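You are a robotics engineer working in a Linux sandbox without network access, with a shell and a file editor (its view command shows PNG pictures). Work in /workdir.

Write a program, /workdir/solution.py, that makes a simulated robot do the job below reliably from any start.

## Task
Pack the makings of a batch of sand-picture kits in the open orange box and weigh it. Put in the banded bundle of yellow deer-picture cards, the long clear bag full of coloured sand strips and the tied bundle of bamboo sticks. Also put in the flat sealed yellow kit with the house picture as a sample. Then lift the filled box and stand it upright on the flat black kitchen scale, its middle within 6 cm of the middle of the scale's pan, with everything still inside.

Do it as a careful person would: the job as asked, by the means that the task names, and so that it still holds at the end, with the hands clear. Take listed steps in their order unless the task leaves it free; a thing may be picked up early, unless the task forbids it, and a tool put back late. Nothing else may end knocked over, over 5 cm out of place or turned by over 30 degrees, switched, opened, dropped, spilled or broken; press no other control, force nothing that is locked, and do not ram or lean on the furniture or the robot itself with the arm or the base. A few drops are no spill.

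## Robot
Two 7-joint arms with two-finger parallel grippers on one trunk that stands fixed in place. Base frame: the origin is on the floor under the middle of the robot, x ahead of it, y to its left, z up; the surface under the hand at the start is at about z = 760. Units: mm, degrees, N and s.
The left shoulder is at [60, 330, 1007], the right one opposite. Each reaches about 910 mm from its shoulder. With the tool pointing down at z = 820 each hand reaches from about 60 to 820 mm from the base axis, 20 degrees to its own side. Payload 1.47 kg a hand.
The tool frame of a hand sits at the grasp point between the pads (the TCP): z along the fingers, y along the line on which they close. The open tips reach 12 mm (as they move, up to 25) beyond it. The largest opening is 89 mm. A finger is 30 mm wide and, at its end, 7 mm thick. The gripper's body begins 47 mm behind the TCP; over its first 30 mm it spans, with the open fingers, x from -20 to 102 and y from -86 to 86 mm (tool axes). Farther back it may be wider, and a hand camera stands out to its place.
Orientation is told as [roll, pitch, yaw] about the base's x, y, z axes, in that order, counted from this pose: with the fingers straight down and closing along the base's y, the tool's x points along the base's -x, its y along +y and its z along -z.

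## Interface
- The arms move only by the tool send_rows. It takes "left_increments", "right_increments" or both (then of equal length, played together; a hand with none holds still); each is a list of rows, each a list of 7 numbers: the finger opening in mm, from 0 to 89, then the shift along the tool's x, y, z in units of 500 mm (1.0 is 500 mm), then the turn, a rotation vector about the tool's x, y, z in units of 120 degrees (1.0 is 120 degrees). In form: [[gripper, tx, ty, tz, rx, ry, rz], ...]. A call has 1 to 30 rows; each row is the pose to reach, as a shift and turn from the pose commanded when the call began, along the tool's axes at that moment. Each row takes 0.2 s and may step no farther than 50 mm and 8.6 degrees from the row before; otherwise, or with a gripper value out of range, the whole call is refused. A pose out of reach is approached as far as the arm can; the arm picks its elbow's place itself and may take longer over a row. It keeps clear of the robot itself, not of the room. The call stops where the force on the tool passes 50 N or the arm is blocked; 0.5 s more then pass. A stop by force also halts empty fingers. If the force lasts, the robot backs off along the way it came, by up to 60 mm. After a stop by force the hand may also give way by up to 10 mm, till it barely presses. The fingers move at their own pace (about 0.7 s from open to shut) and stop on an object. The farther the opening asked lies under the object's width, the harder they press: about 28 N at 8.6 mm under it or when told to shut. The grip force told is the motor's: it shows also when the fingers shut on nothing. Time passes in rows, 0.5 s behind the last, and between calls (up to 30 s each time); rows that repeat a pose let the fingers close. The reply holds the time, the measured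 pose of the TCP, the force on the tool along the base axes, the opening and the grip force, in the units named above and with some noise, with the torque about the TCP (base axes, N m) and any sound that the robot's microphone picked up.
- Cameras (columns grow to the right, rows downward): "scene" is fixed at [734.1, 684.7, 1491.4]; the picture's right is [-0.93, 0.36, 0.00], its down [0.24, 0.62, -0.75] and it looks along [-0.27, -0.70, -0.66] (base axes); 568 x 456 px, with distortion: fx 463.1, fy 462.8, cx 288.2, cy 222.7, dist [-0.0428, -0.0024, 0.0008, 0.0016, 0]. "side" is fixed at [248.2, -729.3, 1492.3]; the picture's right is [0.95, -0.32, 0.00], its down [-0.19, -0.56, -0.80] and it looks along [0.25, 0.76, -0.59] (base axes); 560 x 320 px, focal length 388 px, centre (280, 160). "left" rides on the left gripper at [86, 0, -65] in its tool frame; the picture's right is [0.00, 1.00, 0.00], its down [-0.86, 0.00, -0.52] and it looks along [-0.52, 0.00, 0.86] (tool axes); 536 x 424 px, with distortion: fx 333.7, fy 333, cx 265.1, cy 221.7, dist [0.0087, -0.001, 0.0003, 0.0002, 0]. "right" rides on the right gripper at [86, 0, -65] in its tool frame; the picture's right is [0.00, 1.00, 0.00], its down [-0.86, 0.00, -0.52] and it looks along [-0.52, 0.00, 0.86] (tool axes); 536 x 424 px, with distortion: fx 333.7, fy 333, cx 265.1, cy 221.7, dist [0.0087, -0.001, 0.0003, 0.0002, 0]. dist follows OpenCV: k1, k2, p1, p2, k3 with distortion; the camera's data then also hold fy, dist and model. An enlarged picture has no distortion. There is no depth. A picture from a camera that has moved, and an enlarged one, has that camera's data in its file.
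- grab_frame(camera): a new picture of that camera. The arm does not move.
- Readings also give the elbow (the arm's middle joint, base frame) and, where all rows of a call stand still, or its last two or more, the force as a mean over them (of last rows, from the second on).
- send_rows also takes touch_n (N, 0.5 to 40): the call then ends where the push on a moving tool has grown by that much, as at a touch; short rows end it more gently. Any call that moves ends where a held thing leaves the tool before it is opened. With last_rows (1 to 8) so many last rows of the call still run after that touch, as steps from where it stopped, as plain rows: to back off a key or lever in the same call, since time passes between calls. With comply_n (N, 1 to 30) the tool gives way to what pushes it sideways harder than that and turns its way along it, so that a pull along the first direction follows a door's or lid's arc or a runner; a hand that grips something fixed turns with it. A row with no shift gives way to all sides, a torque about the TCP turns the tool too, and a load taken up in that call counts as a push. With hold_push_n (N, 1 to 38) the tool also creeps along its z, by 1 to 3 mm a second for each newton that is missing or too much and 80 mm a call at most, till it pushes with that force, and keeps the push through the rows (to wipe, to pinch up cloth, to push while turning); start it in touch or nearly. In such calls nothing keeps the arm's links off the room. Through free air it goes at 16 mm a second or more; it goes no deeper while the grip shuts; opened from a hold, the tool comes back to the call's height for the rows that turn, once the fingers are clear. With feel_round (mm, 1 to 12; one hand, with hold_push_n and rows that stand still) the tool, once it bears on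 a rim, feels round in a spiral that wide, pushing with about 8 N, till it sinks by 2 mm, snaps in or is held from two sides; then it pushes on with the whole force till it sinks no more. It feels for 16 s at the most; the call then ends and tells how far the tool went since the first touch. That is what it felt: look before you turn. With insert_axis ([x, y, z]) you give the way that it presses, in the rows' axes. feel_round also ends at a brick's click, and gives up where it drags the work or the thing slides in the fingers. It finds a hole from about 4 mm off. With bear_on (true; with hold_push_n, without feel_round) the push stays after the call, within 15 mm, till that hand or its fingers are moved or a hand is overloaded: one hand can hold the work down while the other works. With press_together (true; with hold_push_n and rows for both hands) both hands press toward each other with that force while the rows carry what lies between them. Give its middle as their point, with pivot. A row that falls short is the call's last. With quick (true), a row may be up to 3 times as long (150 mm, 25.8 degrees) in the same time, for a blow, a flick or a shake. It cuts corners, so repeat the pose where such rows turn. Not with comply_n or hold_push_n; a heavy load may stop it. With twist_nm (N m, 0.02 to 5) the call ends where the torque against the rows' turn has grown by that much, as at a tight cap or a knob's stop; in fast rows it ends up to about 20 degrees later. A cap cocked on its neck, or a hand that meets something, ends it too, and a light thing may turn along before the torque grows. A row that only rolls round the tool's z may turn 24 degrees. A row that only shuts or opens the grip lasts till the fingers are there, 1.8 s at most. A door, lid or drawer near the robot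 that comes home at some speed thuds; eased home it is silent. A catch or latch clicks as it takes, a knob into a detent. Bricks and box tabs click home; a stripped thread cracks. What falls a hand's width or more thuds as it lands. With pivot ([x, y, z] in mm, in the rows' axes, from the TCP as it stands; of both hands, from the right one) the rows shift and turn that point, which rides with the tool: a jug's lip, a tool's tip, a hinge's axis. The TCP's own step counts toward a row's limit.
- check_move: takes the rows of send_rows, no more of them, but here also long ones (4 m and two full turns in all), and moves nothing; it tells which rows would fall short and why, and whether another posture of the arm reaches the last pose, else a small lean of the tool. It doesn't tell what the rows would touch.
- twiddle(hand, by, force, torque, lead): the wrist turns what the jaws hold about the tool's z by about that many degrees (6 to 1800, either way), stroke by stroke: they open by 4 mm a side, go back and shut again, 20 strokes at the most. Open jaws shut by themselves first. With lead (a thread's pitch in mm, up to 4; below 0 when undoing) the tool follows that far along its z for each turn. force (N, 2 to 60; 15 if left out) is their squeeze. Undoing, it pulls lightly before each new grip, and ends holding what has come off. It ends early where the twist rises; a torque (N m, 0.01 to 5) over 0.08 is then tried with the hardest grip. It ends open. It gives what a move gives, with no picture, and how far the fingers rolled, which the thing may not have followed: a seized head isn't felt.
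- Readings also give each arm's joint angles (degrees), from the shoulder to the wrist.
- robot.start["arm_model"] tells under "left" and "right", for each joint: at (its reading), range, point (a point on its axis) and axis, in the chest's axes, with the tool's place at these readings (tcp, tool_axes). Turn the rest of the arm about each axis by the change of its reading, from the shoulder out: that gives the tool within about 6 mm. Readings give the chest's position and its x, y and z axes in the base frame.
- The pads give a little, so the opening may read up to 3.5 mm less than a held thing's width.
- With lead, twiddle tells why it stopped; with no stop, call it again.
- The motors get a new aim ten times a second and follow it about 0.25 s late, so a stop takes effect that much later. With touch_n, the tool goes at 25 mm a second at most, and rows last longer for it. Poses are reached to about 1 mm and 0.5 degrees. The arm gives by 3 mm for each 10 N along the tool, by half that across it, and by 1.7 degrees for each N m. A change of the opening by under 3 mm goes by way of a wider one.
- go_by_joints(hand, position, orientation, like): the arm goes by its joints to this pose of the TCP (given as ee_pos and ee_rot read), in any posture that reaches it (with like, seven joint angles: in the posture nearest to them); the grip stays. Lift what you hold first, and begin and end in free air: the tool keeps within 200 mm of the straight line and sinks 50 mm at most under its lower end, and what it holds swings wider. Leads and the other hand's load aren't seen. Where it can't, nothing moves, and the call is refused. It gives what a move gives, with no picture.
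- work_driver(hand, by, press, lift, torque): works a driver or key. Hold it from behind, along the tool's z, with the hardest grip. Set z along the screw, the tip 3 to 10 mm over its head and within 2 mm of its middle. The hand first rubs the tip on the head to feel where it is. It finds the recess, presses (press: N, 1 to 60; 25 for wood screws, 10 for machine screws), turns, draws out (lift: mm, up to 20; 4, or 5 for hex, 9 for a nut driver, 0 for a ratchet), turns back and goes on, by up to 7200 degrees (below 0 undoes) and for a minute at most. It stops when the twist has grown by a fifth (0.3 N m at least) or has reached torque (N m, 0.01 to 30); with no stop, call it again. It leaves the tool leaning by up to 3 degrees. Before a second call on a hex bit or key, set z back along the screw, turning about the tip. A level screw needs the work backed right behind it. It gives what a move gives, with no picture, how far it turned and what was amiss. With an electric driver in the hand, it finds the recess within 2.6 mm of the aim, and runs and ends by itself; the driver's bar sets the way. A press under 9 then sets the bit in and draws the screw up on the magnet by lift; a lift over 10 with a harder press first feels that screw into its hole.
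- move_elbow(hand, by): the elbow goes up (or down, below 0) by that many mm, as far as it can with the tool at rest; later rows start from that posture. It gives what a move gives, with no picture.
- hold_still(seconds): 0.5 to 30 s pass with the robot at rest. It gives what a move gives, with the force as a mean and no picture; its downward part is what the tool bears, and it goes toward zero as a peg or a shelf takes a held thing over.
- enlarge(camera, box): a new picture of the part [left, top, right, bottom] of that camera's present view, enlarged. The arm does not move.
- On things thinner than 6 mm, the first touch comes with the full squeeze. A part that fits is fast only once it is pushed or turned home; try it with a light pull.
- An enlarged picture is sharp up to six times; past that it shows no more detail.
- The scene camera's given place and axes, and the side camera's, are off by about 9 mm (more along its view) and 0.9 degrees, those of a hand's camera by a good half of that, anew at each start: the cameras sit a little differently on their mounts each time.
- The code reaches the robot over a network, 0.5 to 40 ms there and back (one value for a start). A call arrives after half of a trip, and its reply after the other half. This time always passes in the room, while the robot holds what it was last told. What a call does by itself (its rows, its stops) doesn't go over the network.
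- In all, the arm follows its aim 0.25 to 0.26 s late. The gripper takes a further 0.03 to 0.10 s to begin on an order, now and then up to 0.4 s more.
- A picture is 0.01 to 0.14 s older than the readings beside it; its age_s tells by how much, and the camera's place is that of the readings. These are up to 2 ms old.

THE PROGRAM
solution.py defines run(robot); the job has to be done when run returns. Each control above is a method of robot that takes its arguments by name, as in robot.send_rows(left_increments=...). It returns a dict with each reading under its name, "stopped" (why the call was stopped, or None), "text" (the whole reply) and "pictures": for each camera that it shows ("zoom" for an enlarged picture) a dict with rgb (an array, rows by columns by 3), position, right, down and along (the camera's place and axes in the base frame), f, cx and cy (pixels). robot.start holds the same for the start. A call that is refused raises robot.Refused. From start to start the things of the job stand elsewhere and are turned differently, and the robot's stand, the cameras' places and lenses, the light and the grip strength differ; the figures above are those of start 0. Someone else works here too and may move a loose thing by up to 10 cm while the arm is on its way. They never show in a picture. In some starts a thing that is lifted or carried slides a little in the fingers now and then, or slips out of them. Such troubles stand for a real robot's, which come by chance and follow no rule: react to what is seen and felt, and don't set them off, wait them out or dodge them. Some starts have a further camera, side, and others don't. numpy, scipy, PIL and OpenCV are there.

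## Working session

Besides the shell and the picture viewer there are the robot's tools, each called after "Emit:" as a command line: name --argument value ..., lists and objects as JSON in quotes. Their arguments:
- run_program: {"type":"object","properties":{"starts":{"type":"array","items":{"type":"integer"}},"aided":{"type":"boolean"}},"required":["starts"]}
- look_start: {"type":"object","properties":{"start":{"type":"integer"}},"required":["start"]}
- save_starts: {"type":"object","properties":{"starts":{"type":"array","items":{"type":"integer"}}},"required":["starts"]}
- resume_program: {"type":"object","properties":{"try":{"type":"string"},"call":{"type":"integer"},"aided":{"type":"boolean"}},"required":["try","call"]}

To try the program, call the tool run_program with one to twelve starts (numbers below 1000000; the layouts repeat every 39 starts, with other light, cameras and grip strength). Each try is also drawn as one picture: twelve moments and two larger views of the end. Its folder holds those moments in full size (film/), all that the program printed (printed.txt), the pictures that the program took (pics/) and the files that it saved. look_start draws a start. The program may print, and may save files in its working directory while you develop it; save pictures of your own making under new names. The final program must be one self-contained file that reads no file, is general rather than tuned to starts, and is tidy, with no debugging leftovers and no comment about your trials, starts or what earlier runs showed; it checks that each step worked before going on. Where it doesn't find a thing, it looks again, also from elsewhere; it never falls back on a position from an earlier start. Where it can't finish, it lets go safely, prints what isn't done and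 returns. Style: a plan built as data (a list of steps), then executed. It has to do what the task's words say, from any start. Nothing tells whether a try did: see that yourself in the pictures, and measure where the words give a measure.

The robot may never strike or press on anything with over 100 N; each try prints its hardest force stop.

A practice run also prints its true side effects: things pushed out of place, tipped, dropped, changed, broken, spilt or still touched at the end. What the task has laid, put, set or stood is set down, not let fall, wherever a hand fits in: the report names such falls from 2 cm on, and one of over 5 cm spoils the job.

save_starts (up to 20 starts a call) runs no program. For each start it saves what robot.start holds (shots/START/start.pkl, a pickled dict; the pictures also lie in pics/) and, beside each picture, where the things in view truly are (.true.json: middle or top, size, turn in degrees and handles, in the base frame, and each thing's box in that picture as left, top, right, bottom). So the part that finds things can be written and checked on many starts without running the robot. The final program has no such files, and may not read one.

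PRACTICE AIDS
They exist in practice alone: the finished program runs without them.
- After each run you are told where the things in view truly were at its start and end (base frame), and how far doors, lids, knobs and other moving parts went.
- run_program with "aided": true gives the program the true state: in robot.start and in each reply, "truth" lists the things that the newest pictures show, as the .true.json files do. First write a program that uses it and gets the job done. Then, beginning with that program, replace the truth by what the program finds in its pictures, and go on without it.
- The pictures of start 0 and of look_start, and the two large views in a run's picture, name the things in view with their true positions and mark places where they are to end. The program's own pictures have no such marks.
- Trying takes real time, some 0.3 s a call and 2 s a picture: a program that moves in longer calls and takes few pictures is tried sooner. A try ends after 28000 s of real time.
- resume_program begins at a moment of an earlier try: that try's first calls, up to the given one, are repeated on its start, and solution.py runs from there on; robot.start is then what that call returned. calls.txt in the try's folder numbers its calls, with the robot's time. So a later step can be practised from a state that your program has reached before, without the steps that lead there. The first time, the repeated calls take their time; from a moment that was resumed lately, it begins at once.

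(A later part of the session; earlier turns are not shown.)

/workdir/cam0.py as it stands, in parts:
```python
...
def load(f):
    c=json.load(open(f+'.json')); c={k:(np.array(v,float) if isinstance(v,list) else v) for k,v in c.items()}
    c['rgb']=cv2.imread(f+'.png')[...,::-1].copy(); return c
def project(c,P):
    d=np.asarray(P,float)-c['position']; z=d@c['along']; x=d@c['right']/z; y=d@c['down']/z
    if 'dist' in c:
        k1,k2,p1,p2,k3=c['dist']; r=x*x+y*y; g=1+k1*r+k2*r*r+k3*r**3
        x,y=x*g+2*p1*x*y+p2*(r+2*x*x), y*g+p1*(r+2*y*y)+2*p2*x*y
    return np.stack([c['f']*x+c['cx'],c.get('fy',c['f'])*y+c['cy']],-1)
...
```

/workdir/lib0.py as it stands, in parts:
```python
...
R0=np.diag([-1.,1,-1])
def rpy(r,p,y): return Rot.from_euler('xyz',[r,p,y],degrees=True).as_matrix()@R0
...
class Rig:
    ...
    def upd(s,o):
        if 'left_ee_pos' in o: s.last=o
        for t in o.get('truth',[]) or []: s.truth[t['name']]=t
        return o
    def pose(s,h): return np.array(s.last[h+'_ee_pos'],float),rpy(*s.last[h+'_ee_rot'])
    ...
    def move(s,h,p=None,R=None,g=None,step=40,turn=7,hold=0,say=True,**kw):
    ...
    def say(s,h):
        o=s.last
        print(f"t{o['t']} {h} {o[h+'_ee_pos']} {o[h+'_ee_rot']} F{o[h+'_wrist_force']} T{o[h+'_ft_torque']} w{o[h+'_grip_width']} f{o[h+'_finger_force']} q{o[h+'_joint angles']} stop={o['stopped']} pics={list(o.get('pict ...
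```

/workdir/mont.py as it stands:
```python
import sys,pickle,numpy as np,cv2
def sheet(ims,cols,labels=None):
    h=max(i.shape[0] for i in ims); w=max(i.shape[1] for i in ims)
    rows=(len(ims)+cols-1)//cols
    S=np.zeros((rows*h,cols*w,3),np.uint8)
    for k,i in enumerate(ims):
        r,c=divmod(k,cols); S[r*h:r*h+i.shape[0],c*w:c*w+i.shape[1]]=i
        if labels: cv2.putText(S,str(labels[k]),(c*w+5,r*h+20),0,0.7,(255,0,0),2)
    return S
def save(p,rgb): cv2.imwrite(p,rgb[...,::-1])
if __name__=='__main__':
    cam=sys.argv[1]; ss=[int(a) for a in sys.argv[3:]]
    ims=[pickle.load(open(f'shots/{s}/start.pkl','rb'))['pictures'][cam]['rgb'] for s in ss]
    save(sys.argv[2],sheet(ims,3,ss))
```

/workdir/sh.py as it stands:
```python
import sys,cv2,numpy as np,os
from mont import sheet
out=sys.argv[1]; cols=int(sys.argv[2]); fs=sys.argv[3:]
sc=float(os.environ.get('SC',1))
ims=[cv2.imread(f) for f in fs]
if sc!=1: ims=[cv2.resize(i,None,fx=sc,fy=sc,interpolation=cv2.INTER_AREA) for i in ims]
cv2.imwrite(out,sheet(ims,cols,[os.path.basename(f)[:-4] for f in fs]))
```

```bash
cd /workdir; R=$(ls -d runs/* | tail -1); cut -c1-250 $R/printed.txt
```

```text
t2.1 left [455.0, 160.4, 829.6] [0.1, -0.1, 6.9] F[-0.3, 1.0, 1.1] T[-0.04, 0.01, 0.01] w0.2 f22.4 q[40.9, 5.4, -17.6, 135.9, 2.4, 38.9, -151.5] stop=None pics=[]
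t3.4 left [454.6, 158.8, 800.6] [0.1, 0.0, 6.9] F[0.2, -0.3, 0.4] T[-0.03, 0.01, 0.03] w0.2 f22.8 q[40.3, 9.5, -16.6, 136.8, 4.7, 34.1, -153.0] stop=None pics=[]
t8.5 left [444.6, 247.7, 784.3] [0.1, -0.1, 7.0] F[0.1, 0.1, -0.4] T[-0.01, 0.0, -0.01] w0.2 f22.7 q[32.8, 6.4, -20.2, 144.9, 4.2, 29.1, -163.9] stop=stopped in row 17 (left hand): the force on the tool changed by as much as was asked; the commanded 
probe 0 90 784.3 [-0.1, 0.0, -0.1] {'name': 'stiff sealed kit', 'centre': [455.0, 159.0, 764.0], 'size': [136.0, 92.0, 7.0], 'yaw': 7.0, 'tilt': 0, 'foot_top_z': [760.0, 767.0]}
t15.1 left [475.0, 160.9, 787.4] [0.2, 0.0, 7.1] F[-0.2, 0.7, 0.8] T[-0.01, -0.01, -0.02] w0.2 f21.6 q[36.6, 14.2, -14.1, 133.1, 5.9, 33.3, -154.9] stop=stopped in row 16 (left hand): the force on the tool changed by as much as was asked; the command
probe 20 0 787.4 [-0.1, 0.8, 0.5] {'name': 'stiff sealed kit', 'centre': [455.0, 159.0, 764.0], 'size': [136.0, 92.0, 7.0], 'yaw': 8.0, 'tilt': 0, 'foot_top_z': [760.0, 767.0]}
t20.3 left [424.1, 144.9, 791.5] [0.0, 0.0, 7.7] F[0.2, 0.2, 0.9] T[0.0, 0.0, 0.01] w0.2 f22.4 q[39.5, 7.3, -12.3, 141.6, 3.1, 31.2, -147.6] stop=stopped in row 10 (left hand): the force on the tool changed by as much as was asked; the commanded pose
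probe -33 -10 791.5 [0.1, 0.5, -0.3] {'name': 'stiff sealed kit', 'centre': [455.0, 159.0, 763.0], 'size': [136.0, 92.0, 7.0], 'yaw': 8.0, 'tilt': 0, 'foot_top_z': [760.0, 767.0]}
t26.7 left [418.3, 187.3, 787.3] [0.0, 0.0, 8.1] F[0.3, -0.3, 2.1] T[-0.01, 0.01, 0.0] w0.2 f22.0 q[36.1, 4.5, -14.1, 146.4, 2.2, 29.3, -151.8] stop=stopped in row 16 (left hand): the force on the tool changed by as much as was asked; the commanded p
probe -33 33 787.3 [-0.3, 0.2, 0.8] {'name': 'stiff sealed kit', 'centre': [455.0, 159.0, 764.0], 'size': [136.0, 92.0, 7.0], 'yaw': 8.0, 'tilt': 0, 'foot_top_z': [760.0, 767.0]}
t33.2 left [467.9, 211.7, 787.0] [0.1, 0.1, 7.6] F[-1.0, -0.3, 0.0] T[-0.01, 0.0, 0.02] w0.2 f22.9 q[31.6, 10.7, -15.0, 138.2, 5.2, 31.6, -160.0] stop=stopped in row 16 (left hand): the force on the tool changed by as much as was asked; the commanded
probe 20 50 787.0 [-0.4, -0.5, 0.4] {'name': 'stiff sealed kit', 'centre': [455.0, 159.0, 764.0], 'size': [136.0, 92.0, 7.0], 'yaw': 8.0, 'tilt': 0, 'foot_top_z': [760.0, 767.0]}
t39.3 left [468.5, 208.3, 787.2] [0.1, 0.1, 8.1] F[-0.2, 0.5, 0.0] T[-0.04, -0.05, 0.01] w0.2 f23.0 q[31.5, 10.9, -14.5, 137.8, 5.1, 31.8, -159.1] stop=stopped in row 16 (left hand): the force on the tool changed by as much as was asked; the commande
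probe 20 47 787.2 [-0.1, 0.2, -0.5] {'name': 'stiff sealed kit', 'centre': [455.0, 159.0, 764.0], 'size': [136.0, 92.0, 7.0], 'yaw': 8.0, 'tilt': 0, 'foot_top_z': [760.0, 767.0]}
t45.5 left [531.6, 169.4, 787.2] [0.1, 0.1, 7.6] F[1.7, 0.4, 0.7] T[0.0, 0.03, -0.02] w0.2 f22.2 q[30.2, 21.6, -11.6, 121.8, 7.0, 37.3, -158.5] stop=stopped in row 15 (left hand): the force on the tool changed by as much as was asked; the commanded p
probe 78 0 787.2 [0.3, 0.0, 0.7] {'name': 'stiff sealed kit', 'centre': [455.0, 159.0, 764.0], 'size': [136.0, 92.0, 7.0], 'yaw': 8.0, 'tilt': 0, 'foot_top_z': [760.0, 767.0]}
t51.8 left [383.5, 148.9, 787.2] [0.1, 0.2, 7.7] F[0.1, 0.0, 0.0] T[0.01, 0.01, 0.01] w0.2 f22.2 q[36.9, 2.1, -7.6, 149.2, 0.7, 28.8, -143.7] stop=stopped in row 13 (left hand): the force on the tool changed by as much as was asked; the commanded pos
probe -72 0 787.2 [0.3, -0.2, 0.7] {'name': 'stiff sealed kit', 'centre': [455.0, 159.0, 764.0], 'size': [136.0, 92.0, 7.0], 'yaw': 8.0, 'tilt': 0, 'foot_top_z': [760.0, 767.0]}
t58.8 left [510.1, 165.9, 787.4] [-0.2, -0.2, 8.1] F[0.0, 0.2, 0.1] T[-0.02, 0.02, 0.01] w0.2 f21.8 q[29.0, 18.3, -9.0, 126.7, 5.1, 35.0, -155.5] stop=stopped in row 16 (left hand): the force on the tool changed by as much as was asked; the commanded
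probe 55 0 787.4 [-0.2, 0.2, -0.6] {'name': 'stiff sealed kit', 'centre': [455.0, 159.0, 764.0], 'size': [136.0, 92.0, 7.0], 'yaw': 8.0, 'tilt': 0, 'foot_top_z': [760.0, 767.0]}
t62.2 left [455.8, 159.0, 799.7] [0.0, 0.1, 7.9] F[-0.2, 0.2, 0.8] T[0.02, 0.03, 0.0] w89.0 f0.0 q[31.3, 9.5, -7.9, 136.6, 2.4, 34.1, -150.5] stop=None pics=[]
t67.3 left [455.4, 158.6, 774.9] [0.0, 0.1, 7.9] F[-0.1, -0.3, 1.2] T[0.01, 0.04, 0.01] w89.0 f0.2 q[30.8, 13.2, -7.2, 137.0, 3.3, 30.0, -151.1] stop=stopped in row 23 (left hand): the force on the tool changed by as much as was asked; the commanded 
t73.9 left [460.3, 157.3, 787.1] [-0.4, -0.5, 8.0] F[-0.2, 1.5, 21.8] T[0.02, 0.14, 0.02] w1.4 f4.3 q[30.7, 11.8, -7.2, 136.5, 3.0, 31.2, -150.8] stop=None pics=[]
{'name': 'stiff sealed kit', 'centre': [456.0, 157.0, 763.0], 'size': [136.0, 92.0, 7.0], 'yaw': 8.0, 'tilt': 0, 'foot_top_z': [760.0, 767.0]}
t75.0 left [455.0, 158.0, 789.3] [0.4, 0.2, 8.0] F[-0.4, 0.1, 0.0] T[-0.01, -0.01, -0.02] w0.0 f22.5 q[30.9, 11.2, -7.2, 136.6, 2.0, 32.7, -149.9] stop=stopped in row 1 (left hand): the held thing left the tool; the commanded pose is now the measured
{'name': 'stiff sealed kit', 'centre': [454.0, 157.0, 764.0], 'size': [136.0, 92.0, 7.0], 'yaw': 8.0, 'tilt': 0, 'foot_top_z': [760.0, 767.0]}
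```

```bash
cd /workdir; sed -i "s/stop={o\['stopped'\]} pics=.*\")/stop={(o['stopped'] or '')[:70]}\")/" lib0.py; cat lib0.py > solution.py; cat >> solution.py <<'E'
def tip(w): return np.sqrt(55**2-(w/2-9)**2)-29.9
def run(robot):
    g=Rig(robot); T=g.truth; h='left'
    K=lambda:T['stiff sealed kit']
    def kp(x,y,z):
        a=np.radians(K()['yaw']); c=K()['centre']
        return np.array([c[0]+x*np.cos(a)-y*np.sin(a),c[1]+x*np.sin(a)+y*np.cos(a),z])
    for dy,w0,w1 in [(0,70,54),(90,40,22)]:
        R=rpy(0,0,K()['yaw']+dy)
        g.move(h,kp(-34,-8,830),R,g=w0)
        g.move(h,kp(-34,-8,792),R,hold=2)
        g.move(h,kp(-34,-8,770),R,step=1,touch_n=2)
        robot.grab_frame(camera='left')
        p=g.pose(h)[0]+[0,0,0.5+tip(w1)-tip(w0)]
        g.move(h,p,R,hold=1)
        g.move(h,p,R,g=w1-12,hold=4); print(K())
        robot.grab_frame(camera='left')
        g.move(h,p+[0,0,15],R,hold=2); print(K())
        g.move(h,p+[0,0,100],R,hold=2); print(K())
        robot.grab_frame(camera='left')
        o=g.upd(robot.hold_still(seconds=3)); g.say(h)
        g.move(h,p+[0,0,100],rpy(20,0,0)@R0@R,hold=2); print(K())
        g.move(h,p+[100,0,100],R,hold=2); print(K())
        g.move(h,p+[0,0,10],R,hold=2); print(K())
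        g.move(h,p+[0,0,-5],R,step=1,touch_n=2); print(K())
        g.move(h,g=w0,hold=3)
        g.move(h,p+[0,0,40],R); print(K())
E
```

```text
(no output)
```

Emit:
run_program --starts '[3]' --aided true

```text
start 3: the program ran to its end; ended at 52 s after 34 calls; force stops 0; side effects: kit was dropped, not set down; stiff sealed kit was let fall 10 cm into its place; picture: runs/005_start3/film.png
truly, at the start (base frame, mm): card bundle middle [514.0, -389.0, 770.0], turned -111.0 degrees; orange delivery box middle [740.0, 40.0, 815.0], turned -90.0 degrees; bag of sand strips middle [473.0, -38.0, 772.0], turned -58.0 degrees; stick bundle middle [793.0, 241.0, 792.0], turned 6.0 degrees; stiff sealed kit middle [455.0, 159.0, 764.0], turned 7.0 degrees; kitchen scale pan top [718.0, -240.0, 778.0], turned -90.0 degrees; kitchen scale tare button middle [614.0, -295.0, 779.0], slid to -0.0 (shut 0.0, open 2.0)
truly, at the end (base frame, mm): card bundle middle [514.0, -389.0, 770.0], turned -111.0 degrees; orange delivery box middle [740.0, 40.0, 815.0], turned -90.0 degrees; bag of sand strips middle [473.0, -38.0, 772.0], turned -58.0 degrees; stick bundle middle [793.0, 241.0, 792.0], turned 6.0 degrees; stiff sealed kit middle [549.0, 164.0, 764.0], turned 9.0 degrees; kitchen scale pan top [718.0, -240.0, 778.0], turned -90.0 degrees; top stock drawer middle [590.0, -120.0, 614.0], slid to 0.0 (shut 0.0, open 475.0); green mat middle [698.0, 486.0, 761.0], its own corners [[773.0, 335.0, 761.0], [764.0, 635.0, 761.0], [758.0, 638.0, 763.0], [768.0, 338.0, 763.0]], 52% lying open; kitchen scale tare button middle [614.0, -295.0, 779.0], slid to -0.0 (shut 0.0, open 2.0)
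truly, parts that move: kitchen scale tare button slides from 0 (shut) to 2 (open) mm: -0 at the start, -0 to -0 on the way, -0 at the end; top stock drawer slides from 0 (shut) to 475 (open) mm: 0 at the start, 0 to 0 on the way, 0 at the end; second stock drawer slides from 0 (shut) to 475 (open) mm: 0 at the start, 0 to 0 on the way, 0 at the end
 left [423.7, 145.3, 803.4] [0.1, 0.1, 97.0] F[-0.3, -0.1, 0.3] T[0.01, 0.02, 0.03] w26.2 f27.8 q[35.0, 5.4, -8.1, 141.3, 1.7, 33.4, -57.4] stop=
{'name': 'stiff sealed kit', 'centre': [463.0, 157.0, 778.0], 'size': [136.0, 92.0, 7.0], 'yaw': 7.0, 'tilt': 0, 'foot_top_z': [774.0, 782.0]}
t37.1 left [423.7, 145.3, 889.2] [0.2, 0.1, 97.0] F[0.0, -0.2, 0.7] T[0.03, -0.01, 0.0] w26.2 f27.9 q[34.5, -5.6, -7.6, 136.8, -0.8, 48.8, -55.5] stop=
{'name': 'stiff sealed kit', 'centre': [463.0, 156.0, 863.0], 'size': [136.0, 92.0, 7.0], 'yaw': 7.0, 'tilt': 0, 'foot_top_z': [859.0, 868.0]}
t40.6 left [423.7, 145.3, 889.2] [0.1, 0.1, 97.0] F[-0.1, 0.1, 0.0] T[0.02, 0.0, -0.02] w26.2 f28.1 q[34.5, -5.6, -7.6, 136.8, -0.8, 48.8, -55.5] stop=
t42.2 left [424.7, 145.2, 888.9] [-2.9, -20.0, 97.8] F[-0.1, 0.1, -0.5] T[0.06, 0.02, 0.01] w26.2 f28.0 q[37.4, 2.8, -2.1, 126.8, -18.5, 63.5, -37.3] stop=
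{'name': 'stiff sealed kit', 'centre': [464.0, 165.0, 869.0], 'size': [136.0, 92.0, 7.0], 'yaw': 7.0, 'tilt': 20, 'foot_top_z': [847.0, 891.0]}
t43.4 left [502.0, 145.9, 887.7] [-0.6, -5.1, 96.8] F[1.4, 1.7, -0.4] T[-0.17, 0.17, 0.03] w10.1 f0.1 q[30.0, 8.4, -5.6, 120.1, -4.8, 53.7, -55.9] stop=stopped in row 4 (left hand): the held thing left the tool; the comman
{'name': 'stiff sealed kit', 'centre': [549.0, 164.0, 764.0], 'size': [136.0, 92.0, 7.0], 'yaw': 9.0, 'tilt': 0, 'foot_top_z': [760.0, 767.0]}
t44.9 left [421.8, 144.0, 800.4] [0.4, -0.5, 96.8] F[0.1, 0.0, 0.6] T[0.0, 0.03, 0.03] w10.1 f0.1 q[30.4, 5.8, -3.1, 141.2, 0.2, 33.5, -56.0] stop=
{'name': 'stiff sealed kit', 'centre': [549.0, 164.0, 764.0], 'size': [136.0, 92.0, 7.0], 'yaw': 9.0, 'tilt': 0, 'foot_top_z': [760.0, 767.0]}
t49.0 left [424.5, 145.2, 785.2] [-0.1, 0.2, 96.9] F[0.1, 0.3, 0.6] T[-0.02, 0.0, 0.01] w10.1 f0.1 q[29.9, 8.1, -3.0, 141.9, 1.0, 29.8, -57.0] stop=stopped in row 18 (left hand): the force on the tool changed by as muc
{'name': 'stiff sealed kit', 'centre': [549.0, 164.0, 764.0], 'size': [136.0, 92.0, 7.0], 'yaw': 9.0, 'tilt': 0, 'foot_top_z': [760.0, 767.0]}
t50.7 left [423.8, 144.5, 785.1] [-0.1, 0.2, 96.9] F[0.4, 0.5, 0.4] T[0.0, 0.02, -0.01] w39.9 f0.1 q[30.0, 8.1, -2.9, 141.9, 1.0, 29.8, -56.9] stop=
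t51.6 left [423.8, 147.0, 828.8] [-0.2, 0.3, 96.9] F[0.4, -0.5, -0.3] T[0.02, -0.03, -0.03] w39.9 f0.0 q[29.6, 1.3, -2.9, 141.0, 0.2, 37.4, -56.6] stop=
{'name': 'stiff sealed kit', 'centre': [549.0, 164.0, 764.0], 'size': [136.0, 92.0, 7.0], 'yaw': 9.0, 'tilt': 0, 'foot_top_z': [760.0, 767.0]}
```

```bash
cd /workdir; R=$(ls -d runs/* | tail -1); cut -c1-200 $R/printed.txt | sed -e 's/ q\[.*\]//' -e "s/'name': 'stiff sealed kit', //" -e "s/'size.*7.0\], //"; python3 sh.py v/a.png 3 $(ls $R/pics/*left.png | tail -n +2)
```

```text
t2.1 left [421.8, 148.0, 829.5] [-0.1, -0.1, 6.9] F[-0.3, 0.9, 1.1] T[-0.03, 0.01, 0.01] w70.2 f0.1 stop=
t3.2 left [422.6, 147.2, 792.9] [0.0, 0.2, 6.9] F[0.5, -0.1, 0.4] T[0.01, 0.05, -0.04] w70.2 f0.0 stop=
t6.3 left [422.7, 146.5, 781.6] [0.0, 0.2, 6.9] F[0.6, -0.4, 1.0] T[-0.03, 0.03, 0.02] w70.2 f0.2 stop=stopped in row 13 (left hand): the force on the too
t7.3 left [422.5, 146.6, 785.8] [-0.2, -0.3, 7.4] F[0.6, -1.0, 0.7] T[0.01, 0.01, 0.03] w70.2 f0.0 stop=
t8.8 left [423.0, 146.1, 786.0] [0.3, -0.2, 6.9] F[0.1, 0.2, 3.5] T[-0.06, -0.1, -0.04] w55.7 f28.1 stop=
{'centre': [456.0, 157.0, 764.0], 'yaw': 7.0, 'tilt': 1, 'foot_top_z': [760.0, 768.0]}
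t10.0 left [421.8, 146.4, 800.0] [0.0, 0.3, 6.9] F[-0.8, -0.1, 0.5] T[0.0, -0.02, -0.01] w55.7 f27.8 stop=
{'centre': [455.0, 157.0, 777.0], 'yaw': 7.0, 'tilt': 1, 'foot_top_z': [773.0, 782.0]}
t11.5 left [423.9, 146.3, 885.6] [0.0, 0.3, 6.9] F[-0.6, -0.6, 0.1] T[-0.03, 0.01, 0.01] w55.7 f27.9 stop=
{'centre': [457.0, 157.0, 863.0], 'yaw': 7.0, 'tilt': 1, 'foot_top_z': [859.0, 868.0]}
t15.0 left [423.8, 146.3, 885.5] [0.0, 0.3, 6.9] F[-0.1, -0.2, 0.1] T[0.03, 0.0, 0.02] w55.7 f28.2 stop=
t16.6 left [422.4, 146.5, 886.0] [19.8, -2.7, 6.6] F[0.7, -0.6, -0.3] T[0.01, 0.01, 0.01] w55.7 f27.7 stop=
{'centre': [456.0, 164.0, 869.0], 'yaw': 7.0, 'tilt': 20, 'foot_top_z': [847.0, 891.0]}
t18.1 left [522.3, 146.6, 884.3] [0.2, 0.0, 7.1] F[0.1, 0.2, 0.6] T[-0.02, 0.01, 0.01] w55.7 f27.7 stop=
{'centre': [555.0, 157.0, 862.0], 'yaw': 8.0, 'tilt': 0, 'foot_top_z': [858.0, 866.0]}
t19.8 left [422.6, 146.9, 796.4] [-0.3, -0.1, 7.0] F[0.2, -0.3, -0.1] T[0.01, 0.0, -0.02] w55.7 f27.6 stop=
{'centre': [456.0, 157.0, 774.0], 'yaw': 7.0, 'tilt': 0, 'foot_top_z': [770.0, 778.0]}
t23.0 left [423.4, 146.5, 786.5] [-0.1, 0.1, 7.0] F[-0.3, 0.3, 1.7] T[-0.03, -0.14, 0.03] w55.7 f27.4 stop=stopped in row 13 (left hand): the force on the 
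{'centre': [457.0, 157.0, 764.0], 'yaw': 7.0, 'tilt': 0, 'foot_top_z': [760.0, 768.0]}
t24.9 left [423.2, 146.6, 786.3] [-0.1, 0.1, 7.0] F[-0.1, -0.4, 0.1] T[0.0, 0.01, 0.0] w70.0 f0.1 stop=
t25.7 left [422.1, 145.7, 825.8] [0.3, -0.1, 7.1] F[0.0, 0.2, 0.3] T[0.03, -0.04, 0.03] w70.0 f0.0 stop=
{'centre': [456.0, 157.0, 764.0], 'yaw': 7.0, 'tilt': 0, 'foot_top_z': [760.0, 767.0]}
t28.8 left [423.4, 144.7, 829.7] [0.1, 0.2, 97.0] F[0.1, 0.0, 0.3] T[-0.02, 0.03, 0.02] w40.1 f0.1 stop=
t29.9 left [423.7, 146.3, 792.3] [0.1, 0.1, 97.0] F[1.1, -0.2, -0.3] T[0.03, 0.01, 0.04] w40.1 f0.0 stop=
t31.9 left [424.2, 145.4, 787.0] [0.1, 0.1, 97.0] F[-0.9, -0.3, 0.3] T[-0.03, -0.02, -0.02] w40.1 f0.0 stop=stopped in row 7 (left hand): the force on the t
t32.9 left [422.9, 145.8, 788.1] [-0.2, -0.3, 97.0] F[0.5, -0.3, 0.1] T[0.02, -0.05, 0.0] w40.1 f0.1 stop=
t34.4 left [425.0, 145.0, 789.4] [0.0, 0.0, 97.0] F[-0.4, 0.3, 1.1] T[0.05, -0.08, -0.05] w26.2 f27.6 stop=
{'centre': [464.0, 156.0, 764.0], 'yaw': 7.0, 'tilt': 0, 'foot_top_z': [760.0, 768.0]}
t35.6 left [423.7, 145.3, 803.4] [0.1, 0.1, 97.0] F[-0.3, -0.1, 0.3] T[0.01, 0.02, 0.03] w26.2 f27.8 stop=
{'centre': [463.0, 157.0, 778.0], 'yaw': 7.0, 'tilt': 0, 'foot_top_z': [774.0, 782.0]}
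t37.1 left [423.7, 145.3, 889.2] [0.2, 0.1, 97.0] F[0.0, -0.2, 0.7] T[0.03, -0.01, 0.0] w26.2 f27.9 stop=
{'centre': [463.0, 156.0, 863.0], 'yaw': 7.0, 'tilt': 0, 'foot_top_z': [859.0, 868.0]}
t40.6 left [423.7, 145.3, 889.2] [0.1, 0.1, 97.0] F[-0.1, 0.1, 0.0] T[0.02, 0.0, -0.02] w26.2 f28.1 stop=
t42.2 left [424.7, 145.2, 888.9] [-2.9, -20.0, 97.8] F[-0.1, 0.1, -0.5] T[0.06, 0.02, 0.01] w26.2 f28.0 stop=
{'centre': [464.0, 165.0, 869.0], 'yaw': 7.0, 'tilt': 20, 'foot_top_z': [847.0, 891.0]}
t43.4 left [502.0, 145.9, 887.7] [-0.6, -5.1, 96.8] F[1.4, 1.7, -0.4] T[-0.17, 0.17, 0.03] w10.1 f0.1 stop=stopped in row 4 (left hand): the held thing lef
{'centre': [549.0, 164.0, 764.0], 'yaw': 9.0, 'tilt': 0, 'foot_top_z': [760.0, 767.0]}
t44.9 left [421.8, 144.0, 800.4] [0.4, -0.5, 96.8] F[0.1, 0.0, 0.6] T[0.0, 0.03, 0.03] w10.1 f0.1 stop=
{'centre': [549.0, 164.0, 764.0], 'yaw': 9.0, 'tilt': 0, 'foot_top_z': [760.0, 767.0]}
t49.0 left [424.5, 145.2, 785.2] [-0.1, 0.2, 96.9] F[0.1, 0.3, 0.6] T[-0.02, 0.0, 0.01] w10.1 f0.1 stop=stopped in row 18 (left hand): the force on the tool
{'centre': [549.0, 164.0, 764.0], 'yaw': 9.0, 'tilt': 0, 'foot_top_z': [760.0, 767.0]}
t50.7 left [423.8, 144.5, 785.1] [-0.1, 0.2, 96.9] F[0.4, 0.5, 0.4] T[0.0, 0.02, -0.01] w39.9 f0.1 stop=
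t51.6 left [423.8, 147.0, 828.8] [-0.2, 0.3, 96.9] F[0.4, -0.5, -0.3] T[0.02, -0.03, -0.03] w39.9 f0.0 stop=
{'centre': [549.0, 164.0, 764.0], 'yaw': 9.0, 'tilt': 0, 'foot_top_z': [760.0, 767.0]}
```

View /workdir/v/a.png

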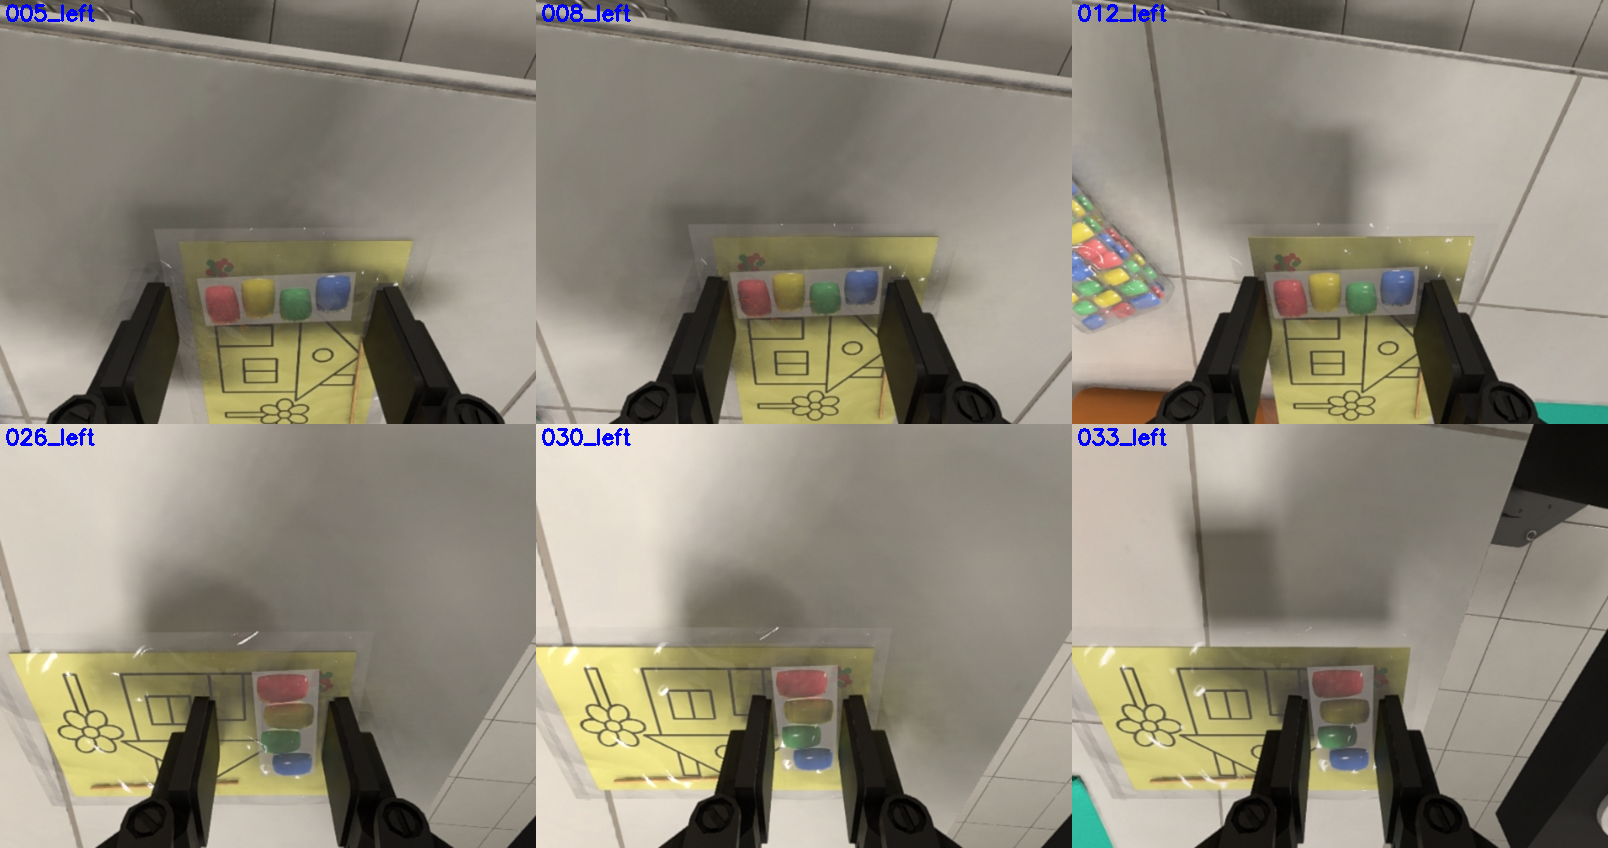

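```bash
cd /workdir; cat lib0.py > solution.py; cat >> solution.py <<'E'
def run(robot):
    g=Rig(robot); T=g.truth
    import pickle; L=[]
    g.move('left',[450,250,1000],rpy(0,0,0))
    g.move('right',[450,-260,1080],rpy(0,0,0))
    g.move('right',[450,-200,1080],rpy(0,0,-90))
    # camera looks along +y
    Rr=rpy(0,0,-90)
    Rr=Rot.from_euler('x',50,degrees=True).as_matrix()@rpy(0,0,90)
    g.move('right',[450,-200,1080],rpy(0,0,-180))
    g.move('right',[450,-200,1080],rpy(0,0,-270))
    g.move('right',[450,-60,1080],Rr,hold=2)
    for yaw,w in [(0,89),(90,89),(90,77),(90,30),(180,0),(270,89)]:
        g.move('left',[450,250,1020],rpy(0,0,yaw),g=w,hold=3)
        o=robot.grab_frame(camera='right')
        L.append((g.pose('left'),o['pictures']['right']))
    pickle.dump(L,open('hand.pkl','wb'))
E
```

```text
(no output)
```

Emit:
run_program --starts '[3]' --aided true

```text
start 3: the program ran to its end; ended at 31 s after 18 calls; force stops 0; side effects: none; picture: runs/006_start3/film.png
truly, at the start (base frame, mm): card bundle middle [514.0, -389.0, 770.0], turned -111.0 degrees; orange delivery box middle [740.0, 40.0, 815.0], turned -90.0 degrees; bag of sand strips middle [473.0, -38.0, 772.0], turned -58.0 degrees; stick bundle middle [793.0, 241.0, 792.0], turned 6.0 degrees; stiff sealed kit middle [455.0, 159.0, 764.0], turned 7.0 degrees; kitchen scale pan top [718.0, -240.0, 778.0], turned -90.0 degrees; kitchen scale tare button middle [614.0, -295.0, 779.0], slid to -0.0 (shut 0.0, open 2.0)
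truly, at the end (base frame, mm): card bundle middle [514.0, -389.0, 770.0], turned -111.0 degrees; orange delivery box middle [740.0, 40.0, 815.0], turned -90.0 degrees; bag of sand strips middle [473.0, -38.0, 772.0], turned -58.0 degrees; stick bundle middle [793.0, 241.0, 792.0], turned 6.0 degrees; stiff sealed kit middle [455.0, 159.0, 764.0], turned 7.0 degrees; kitchen scale pan top [718.0, -240.0, 778.0], turned -90.0 degrees; kitchen scale tare button middle [614.0, -295.0, 779.0], slid to -0.0 (shut 0.0, open 2.0); green mat middle [698.0, 486.0, 761.0], its own corners [[773.0, 335.0, 761.0], [764.0, 635.0, 761.0], [758.0, 638.0, 763.0], [768.0, 338.0, 763.0]], 52% lying open; kitchen scale middle [700.0, -240.0, 769.0], turned -90.0 degrees
truly, parts that move: kitchen scale tare button slides from 0 (shut) to 2 (open) mm: -0 at the start, -0 to -0 on the way, -0 at the end
t1.6 left [449.1, 251.4, 999.4] [-0.1, 0.1, -0.1] F[0.6, -0.5, 0.6] T[0.0, 0.04, 0.05] w89.0 f0.1 q[39.4, -16.7, -25.2, 127.1, -7.4, 68.4, -162.2] stop=
t3.0 right [450.4, -259.7, 1079.5] [0.0, 0.1, 0.0] F[-0.8, 0.3, 0.7] T[0.01, 0.04, -0.04] w89.1 f0.0 q[67.6, -25.0, -45.8, 114.2, -17.7, 84.1, -153.5] stop=
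t6.2 right [450.4, -200.2, 1081.1] [0.0, -0.1, -90.1] F[0.1, 0.3, -0.1] T[0.03, 0.01, 0.03] w89.1 f0.1 q[55.0, -15.6, -31.4, 111.8, -8.2, 81.8, -64.2] stop=
t9.3 right [449.2, -199.7, 1079.7] [0.0, 0.0, -180.0] F[0.1, 0.2, -0.2] T[0.0, 0.0, -0.02] w89.1 f0.0 q[41.3, -14.1, -19.8, 112.2, -4.8, 81.1, 22.8] stop=
t12.4 right [450.3, -200.7, 1080.0] [-0.2, 0.0, 90.0] F[-0.1, 0.0, -0.1] T[0.01, 0.0, 0.03] w89.1 f0.0 q[32.6, -13.6, -12.4, 112.4, -3.0, 80.8, 111.0] stop=
t15.0 right [450.3, -59.8, 1080.5] [-0.1, -50.2, 90.0] F[0.2, 0.3, -0.4] T[0.01, 0.02, -0.03] w89.1 f0.1 q[42.8, -15.6, -24.0, 126.8, 49.1, 59.1, 85.4] stop=
t16.3 left [450.1, 250.3, 1019.5] [0.0, 0.0, 0.0] F[-0.5, -0.1, 0.4] T[-0.03, 0.0, 0.03] w89.0 f0.0 q[39.4, -17.0, -24.7, 124.1, -7.4, 71.6, -162.0] stop=
t20.1 left [450.8, 249.4, 1020.8] [0.0, 0.0, 90.0] F[-0.7, 0.3, 0.4] T[0.0, 0.03, 0.01] w89.0 f0.1 q[27.1, -15.7, -13.8, 123.8, -3.9, 71.6, -75.0] stop=
t21.4 left [449.9, 250.0, 1020.8] [0.0, 0.0, 90.0] F[-0.1, -0.2, 0.2] T[0.03, 0.0, 0.02] w77.0 f0.1 q[27.1, -15.9, -13.8, 123.9, -3.9, 71.6, -75.0] stop=
t23.4 left [450.0, 250.0, 1019.3] [0.1, 0.0, 90.0] F[-0.6, -0.2, -0.7] T[0.01, 0.01, -0.01] w30.0 f0.1 q[27.1, -15.8, -13.8, 124.2, -3.9, 71.3, -75.0] stop=
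t27.1 left [450.7, 250.0, 1020.0] [0.1, 0.0, 179.9] F[-0.5, 0.1, 0.2] T[0.01, -0.02, 0.01] w0.1 f22.5 q[15.6, -15.4, -3.7, 124.1, -0.9, 71.2, 12.3] stop=
t30.9 left [449.2, 250.2, 1019.8] [0.2, -0.1, -89.9] F[0.2, -0.3, 0.0] T[0.01, 0.0, -0.02] w88.6 f0.1 q[4.4, -15.8, 6.4, 124.5, 1.9, 71.0, 100.1] stop=
```

```bash
cd /workdir; R=$(ls -d runs/* | tail -1); ls $R; python3 - $R <<'E'
import sys,pickle,glob
from cam0 import *; from mont import *
L=pickle.load(open(glob.glob(sys.argv[1]+'/**/hand.pkl',recursive=True)[0],'rb'))
ims=[]
for (p,R),c in L:
    res=.5
    ax=0 if abs(R[0,0])>.7 else 1
    u=np.arange(-140,140,res); v=np.arange(-290,40,res); U,V=np.meshgrid(u,v)
    P=p+U[...,None]*R[:,ax]+V[...,None]*R[:,2]
    q=project(c,P).astype(np.float32); im=cv2.remap(c['rgb'],q[...,0],q[...,1],cv2.INTER_CUBIC)
    im=(255*(im/255.)**.6).astype(np.uint8)
    ov=im.copy()
    for a in range(-140,140,20):
        x=int((a+140)/res); cv2.line(ov,(x,0),(x,999),(255,0,0) if a else (0,0,255),1); cv2.putText(im,str(a),(x-10,650),0,.35,(255,255,0))
    for a in range(-280,40,20):
        y=int((a+290)/res); cv2.line(ov,(0,y),(999,y),(255,0,0) if a else (0,0,255),1); cv2.putText(im,str(a),(0,y),0,.4,(255,255,0))
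    ims.append(cv2.addWeighted(im,.7,ov,.3,0))
save('v/a.png',sheet(ims,3))
E
```

```text
calls.txt
film
film.png
hand.pkl
pics
printed.txt
solution.py
```

View /workdir/v/a.png

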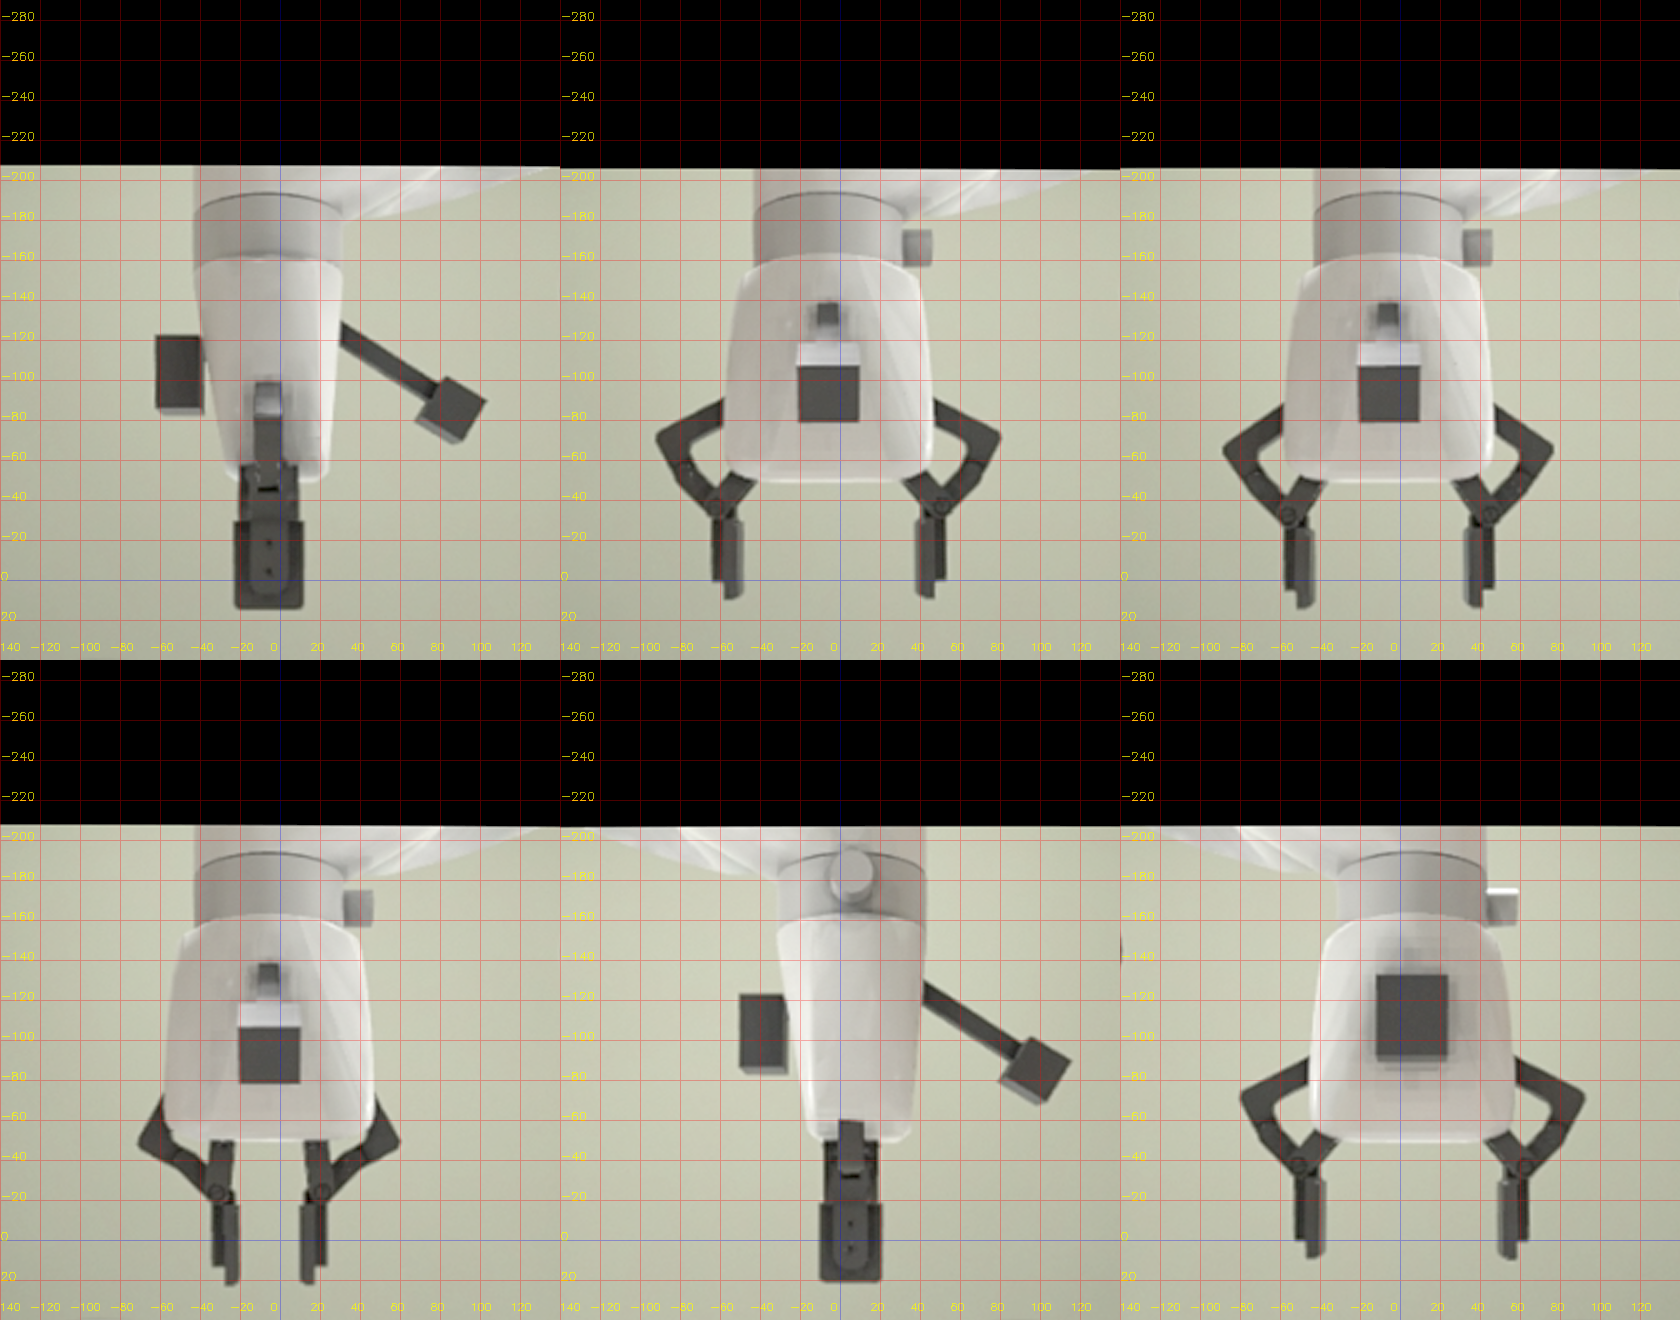

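```bash
cd /workdir; sed -i "s/ q{o\[h+'_joint angles'\]}//" lib0.py; cat lib0.py > solution.py; cat >> solution.py <<'E'
def tip(w): return np.sqrt(55**2-(w/2-9)**2)-29.9
def run(robot):
    g=Rig(robot); T=g.truth; h='right'
    def st(n): t=T[n]; print('   ',n,t['centre'],t['yaw'],t['tilt'],t['foot_top_z'])
    def weigh():
        o=g.upd(robot.hold_still(seconds=4)); print('   weigh',o[h+'_wrist_force'],o[h+'_ft_torque'],o[h+'_grip_width'],o[h+'_finger_force'])
    g.move('left',[350,350,1100])
    B=T['orange delivery box']
    for n,off,zf in [('card bundle',0,0),('bag of sand strips',90,20)]:
        t=T[n]; yaw=-((-(t['yaw']+off)+90)%180)-90+0
        yaw=(t['yaw']+off)%180-270 if (t['yaw']+off)%180>0 else -180
        g.move(h,[*t['centre'][:2],950],rpy(0,0,-90),g=89)
        g.move(h,[*t['centre'][:2],950],rpy(0,0,-180))
        t=T[n]
        R=rpy(0,-20,yaw+180)@np.diag([-1,-1,1])
        d=R[:,2]*[1,1,0]; d/=np.linalg.norm(d)
        p=np.array([*t['centre'][:2],760+3+16.5*.94+5])
        g.move(h,p+[0,0,50],R,hold=2); weigh()
        g.move(h,p,R,step=4,touch_n=5)
        g.move(h,g=60,hold=4); st(n)
        robot.grab_frame(camera=h)
        g.move(h,p+[0,0,150],R); weigh(); st(n)
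        R2=rpy(0,-20,0)@np.diag([-1,-1,1])
        q=np.array([B['centre'][0]+14,B['centre'][1],p[2]+150])
        g.move(h,q,R2); st(n)
        robot.grab_frame(camera=h)
        g.move(h,q-[0,0,150-zf-20],R2,step=5,touch_n=4); st(n)
        g.move(h,q-[0,0,160],R2,step=2,touch_n=3); st(n)
        robot.grab_frame(camera='scene')
        g.move(h,g=86,hold=3); st(n)
        g.move(h,q,R2,step=20); st(n); st('orange delivery box')
    n='orange delivery box'; B=T[n]
    R=rpy(0,0,-90); p=np.array([B['centre'][0]-90,B['centre'][1],960])
    g.move(h,p,R,g=40); weigh()
    g.move(h,p-[0,0,105],R,step=5,touch_n=4)
    robot.grab_frame(camera=h)
    g.move(h,g=0,hold=5); st(n)
    robot.grab_frame(camera=h)
    p=g.pose(h)[0]
    g.move(h,p+[0,0,20],R,step=5); st(n); weigh()
    g.move(h,p+[0,0,60],R,step=5); st(n); weigh(); st(n)
    robot.grab_frame(camera=h); robot.grab_frame(camera='scene')
    S=T['kitchen scale pan']['top']
    q=np.array([S[0]-80,S[1],p[2]+60])
    g.move(h,q,R,step=15); st(n)
    g.move(h,q-[0,0,60],R,step=2,touch_n=9); st(n); weigh()
    g.move(h,g=35,hold=4); st(n)
    g.move(h,q+[0,0,60],R); st(n)
    robot.grab_frame(camera=h)
E
```

```text
(no output)
```

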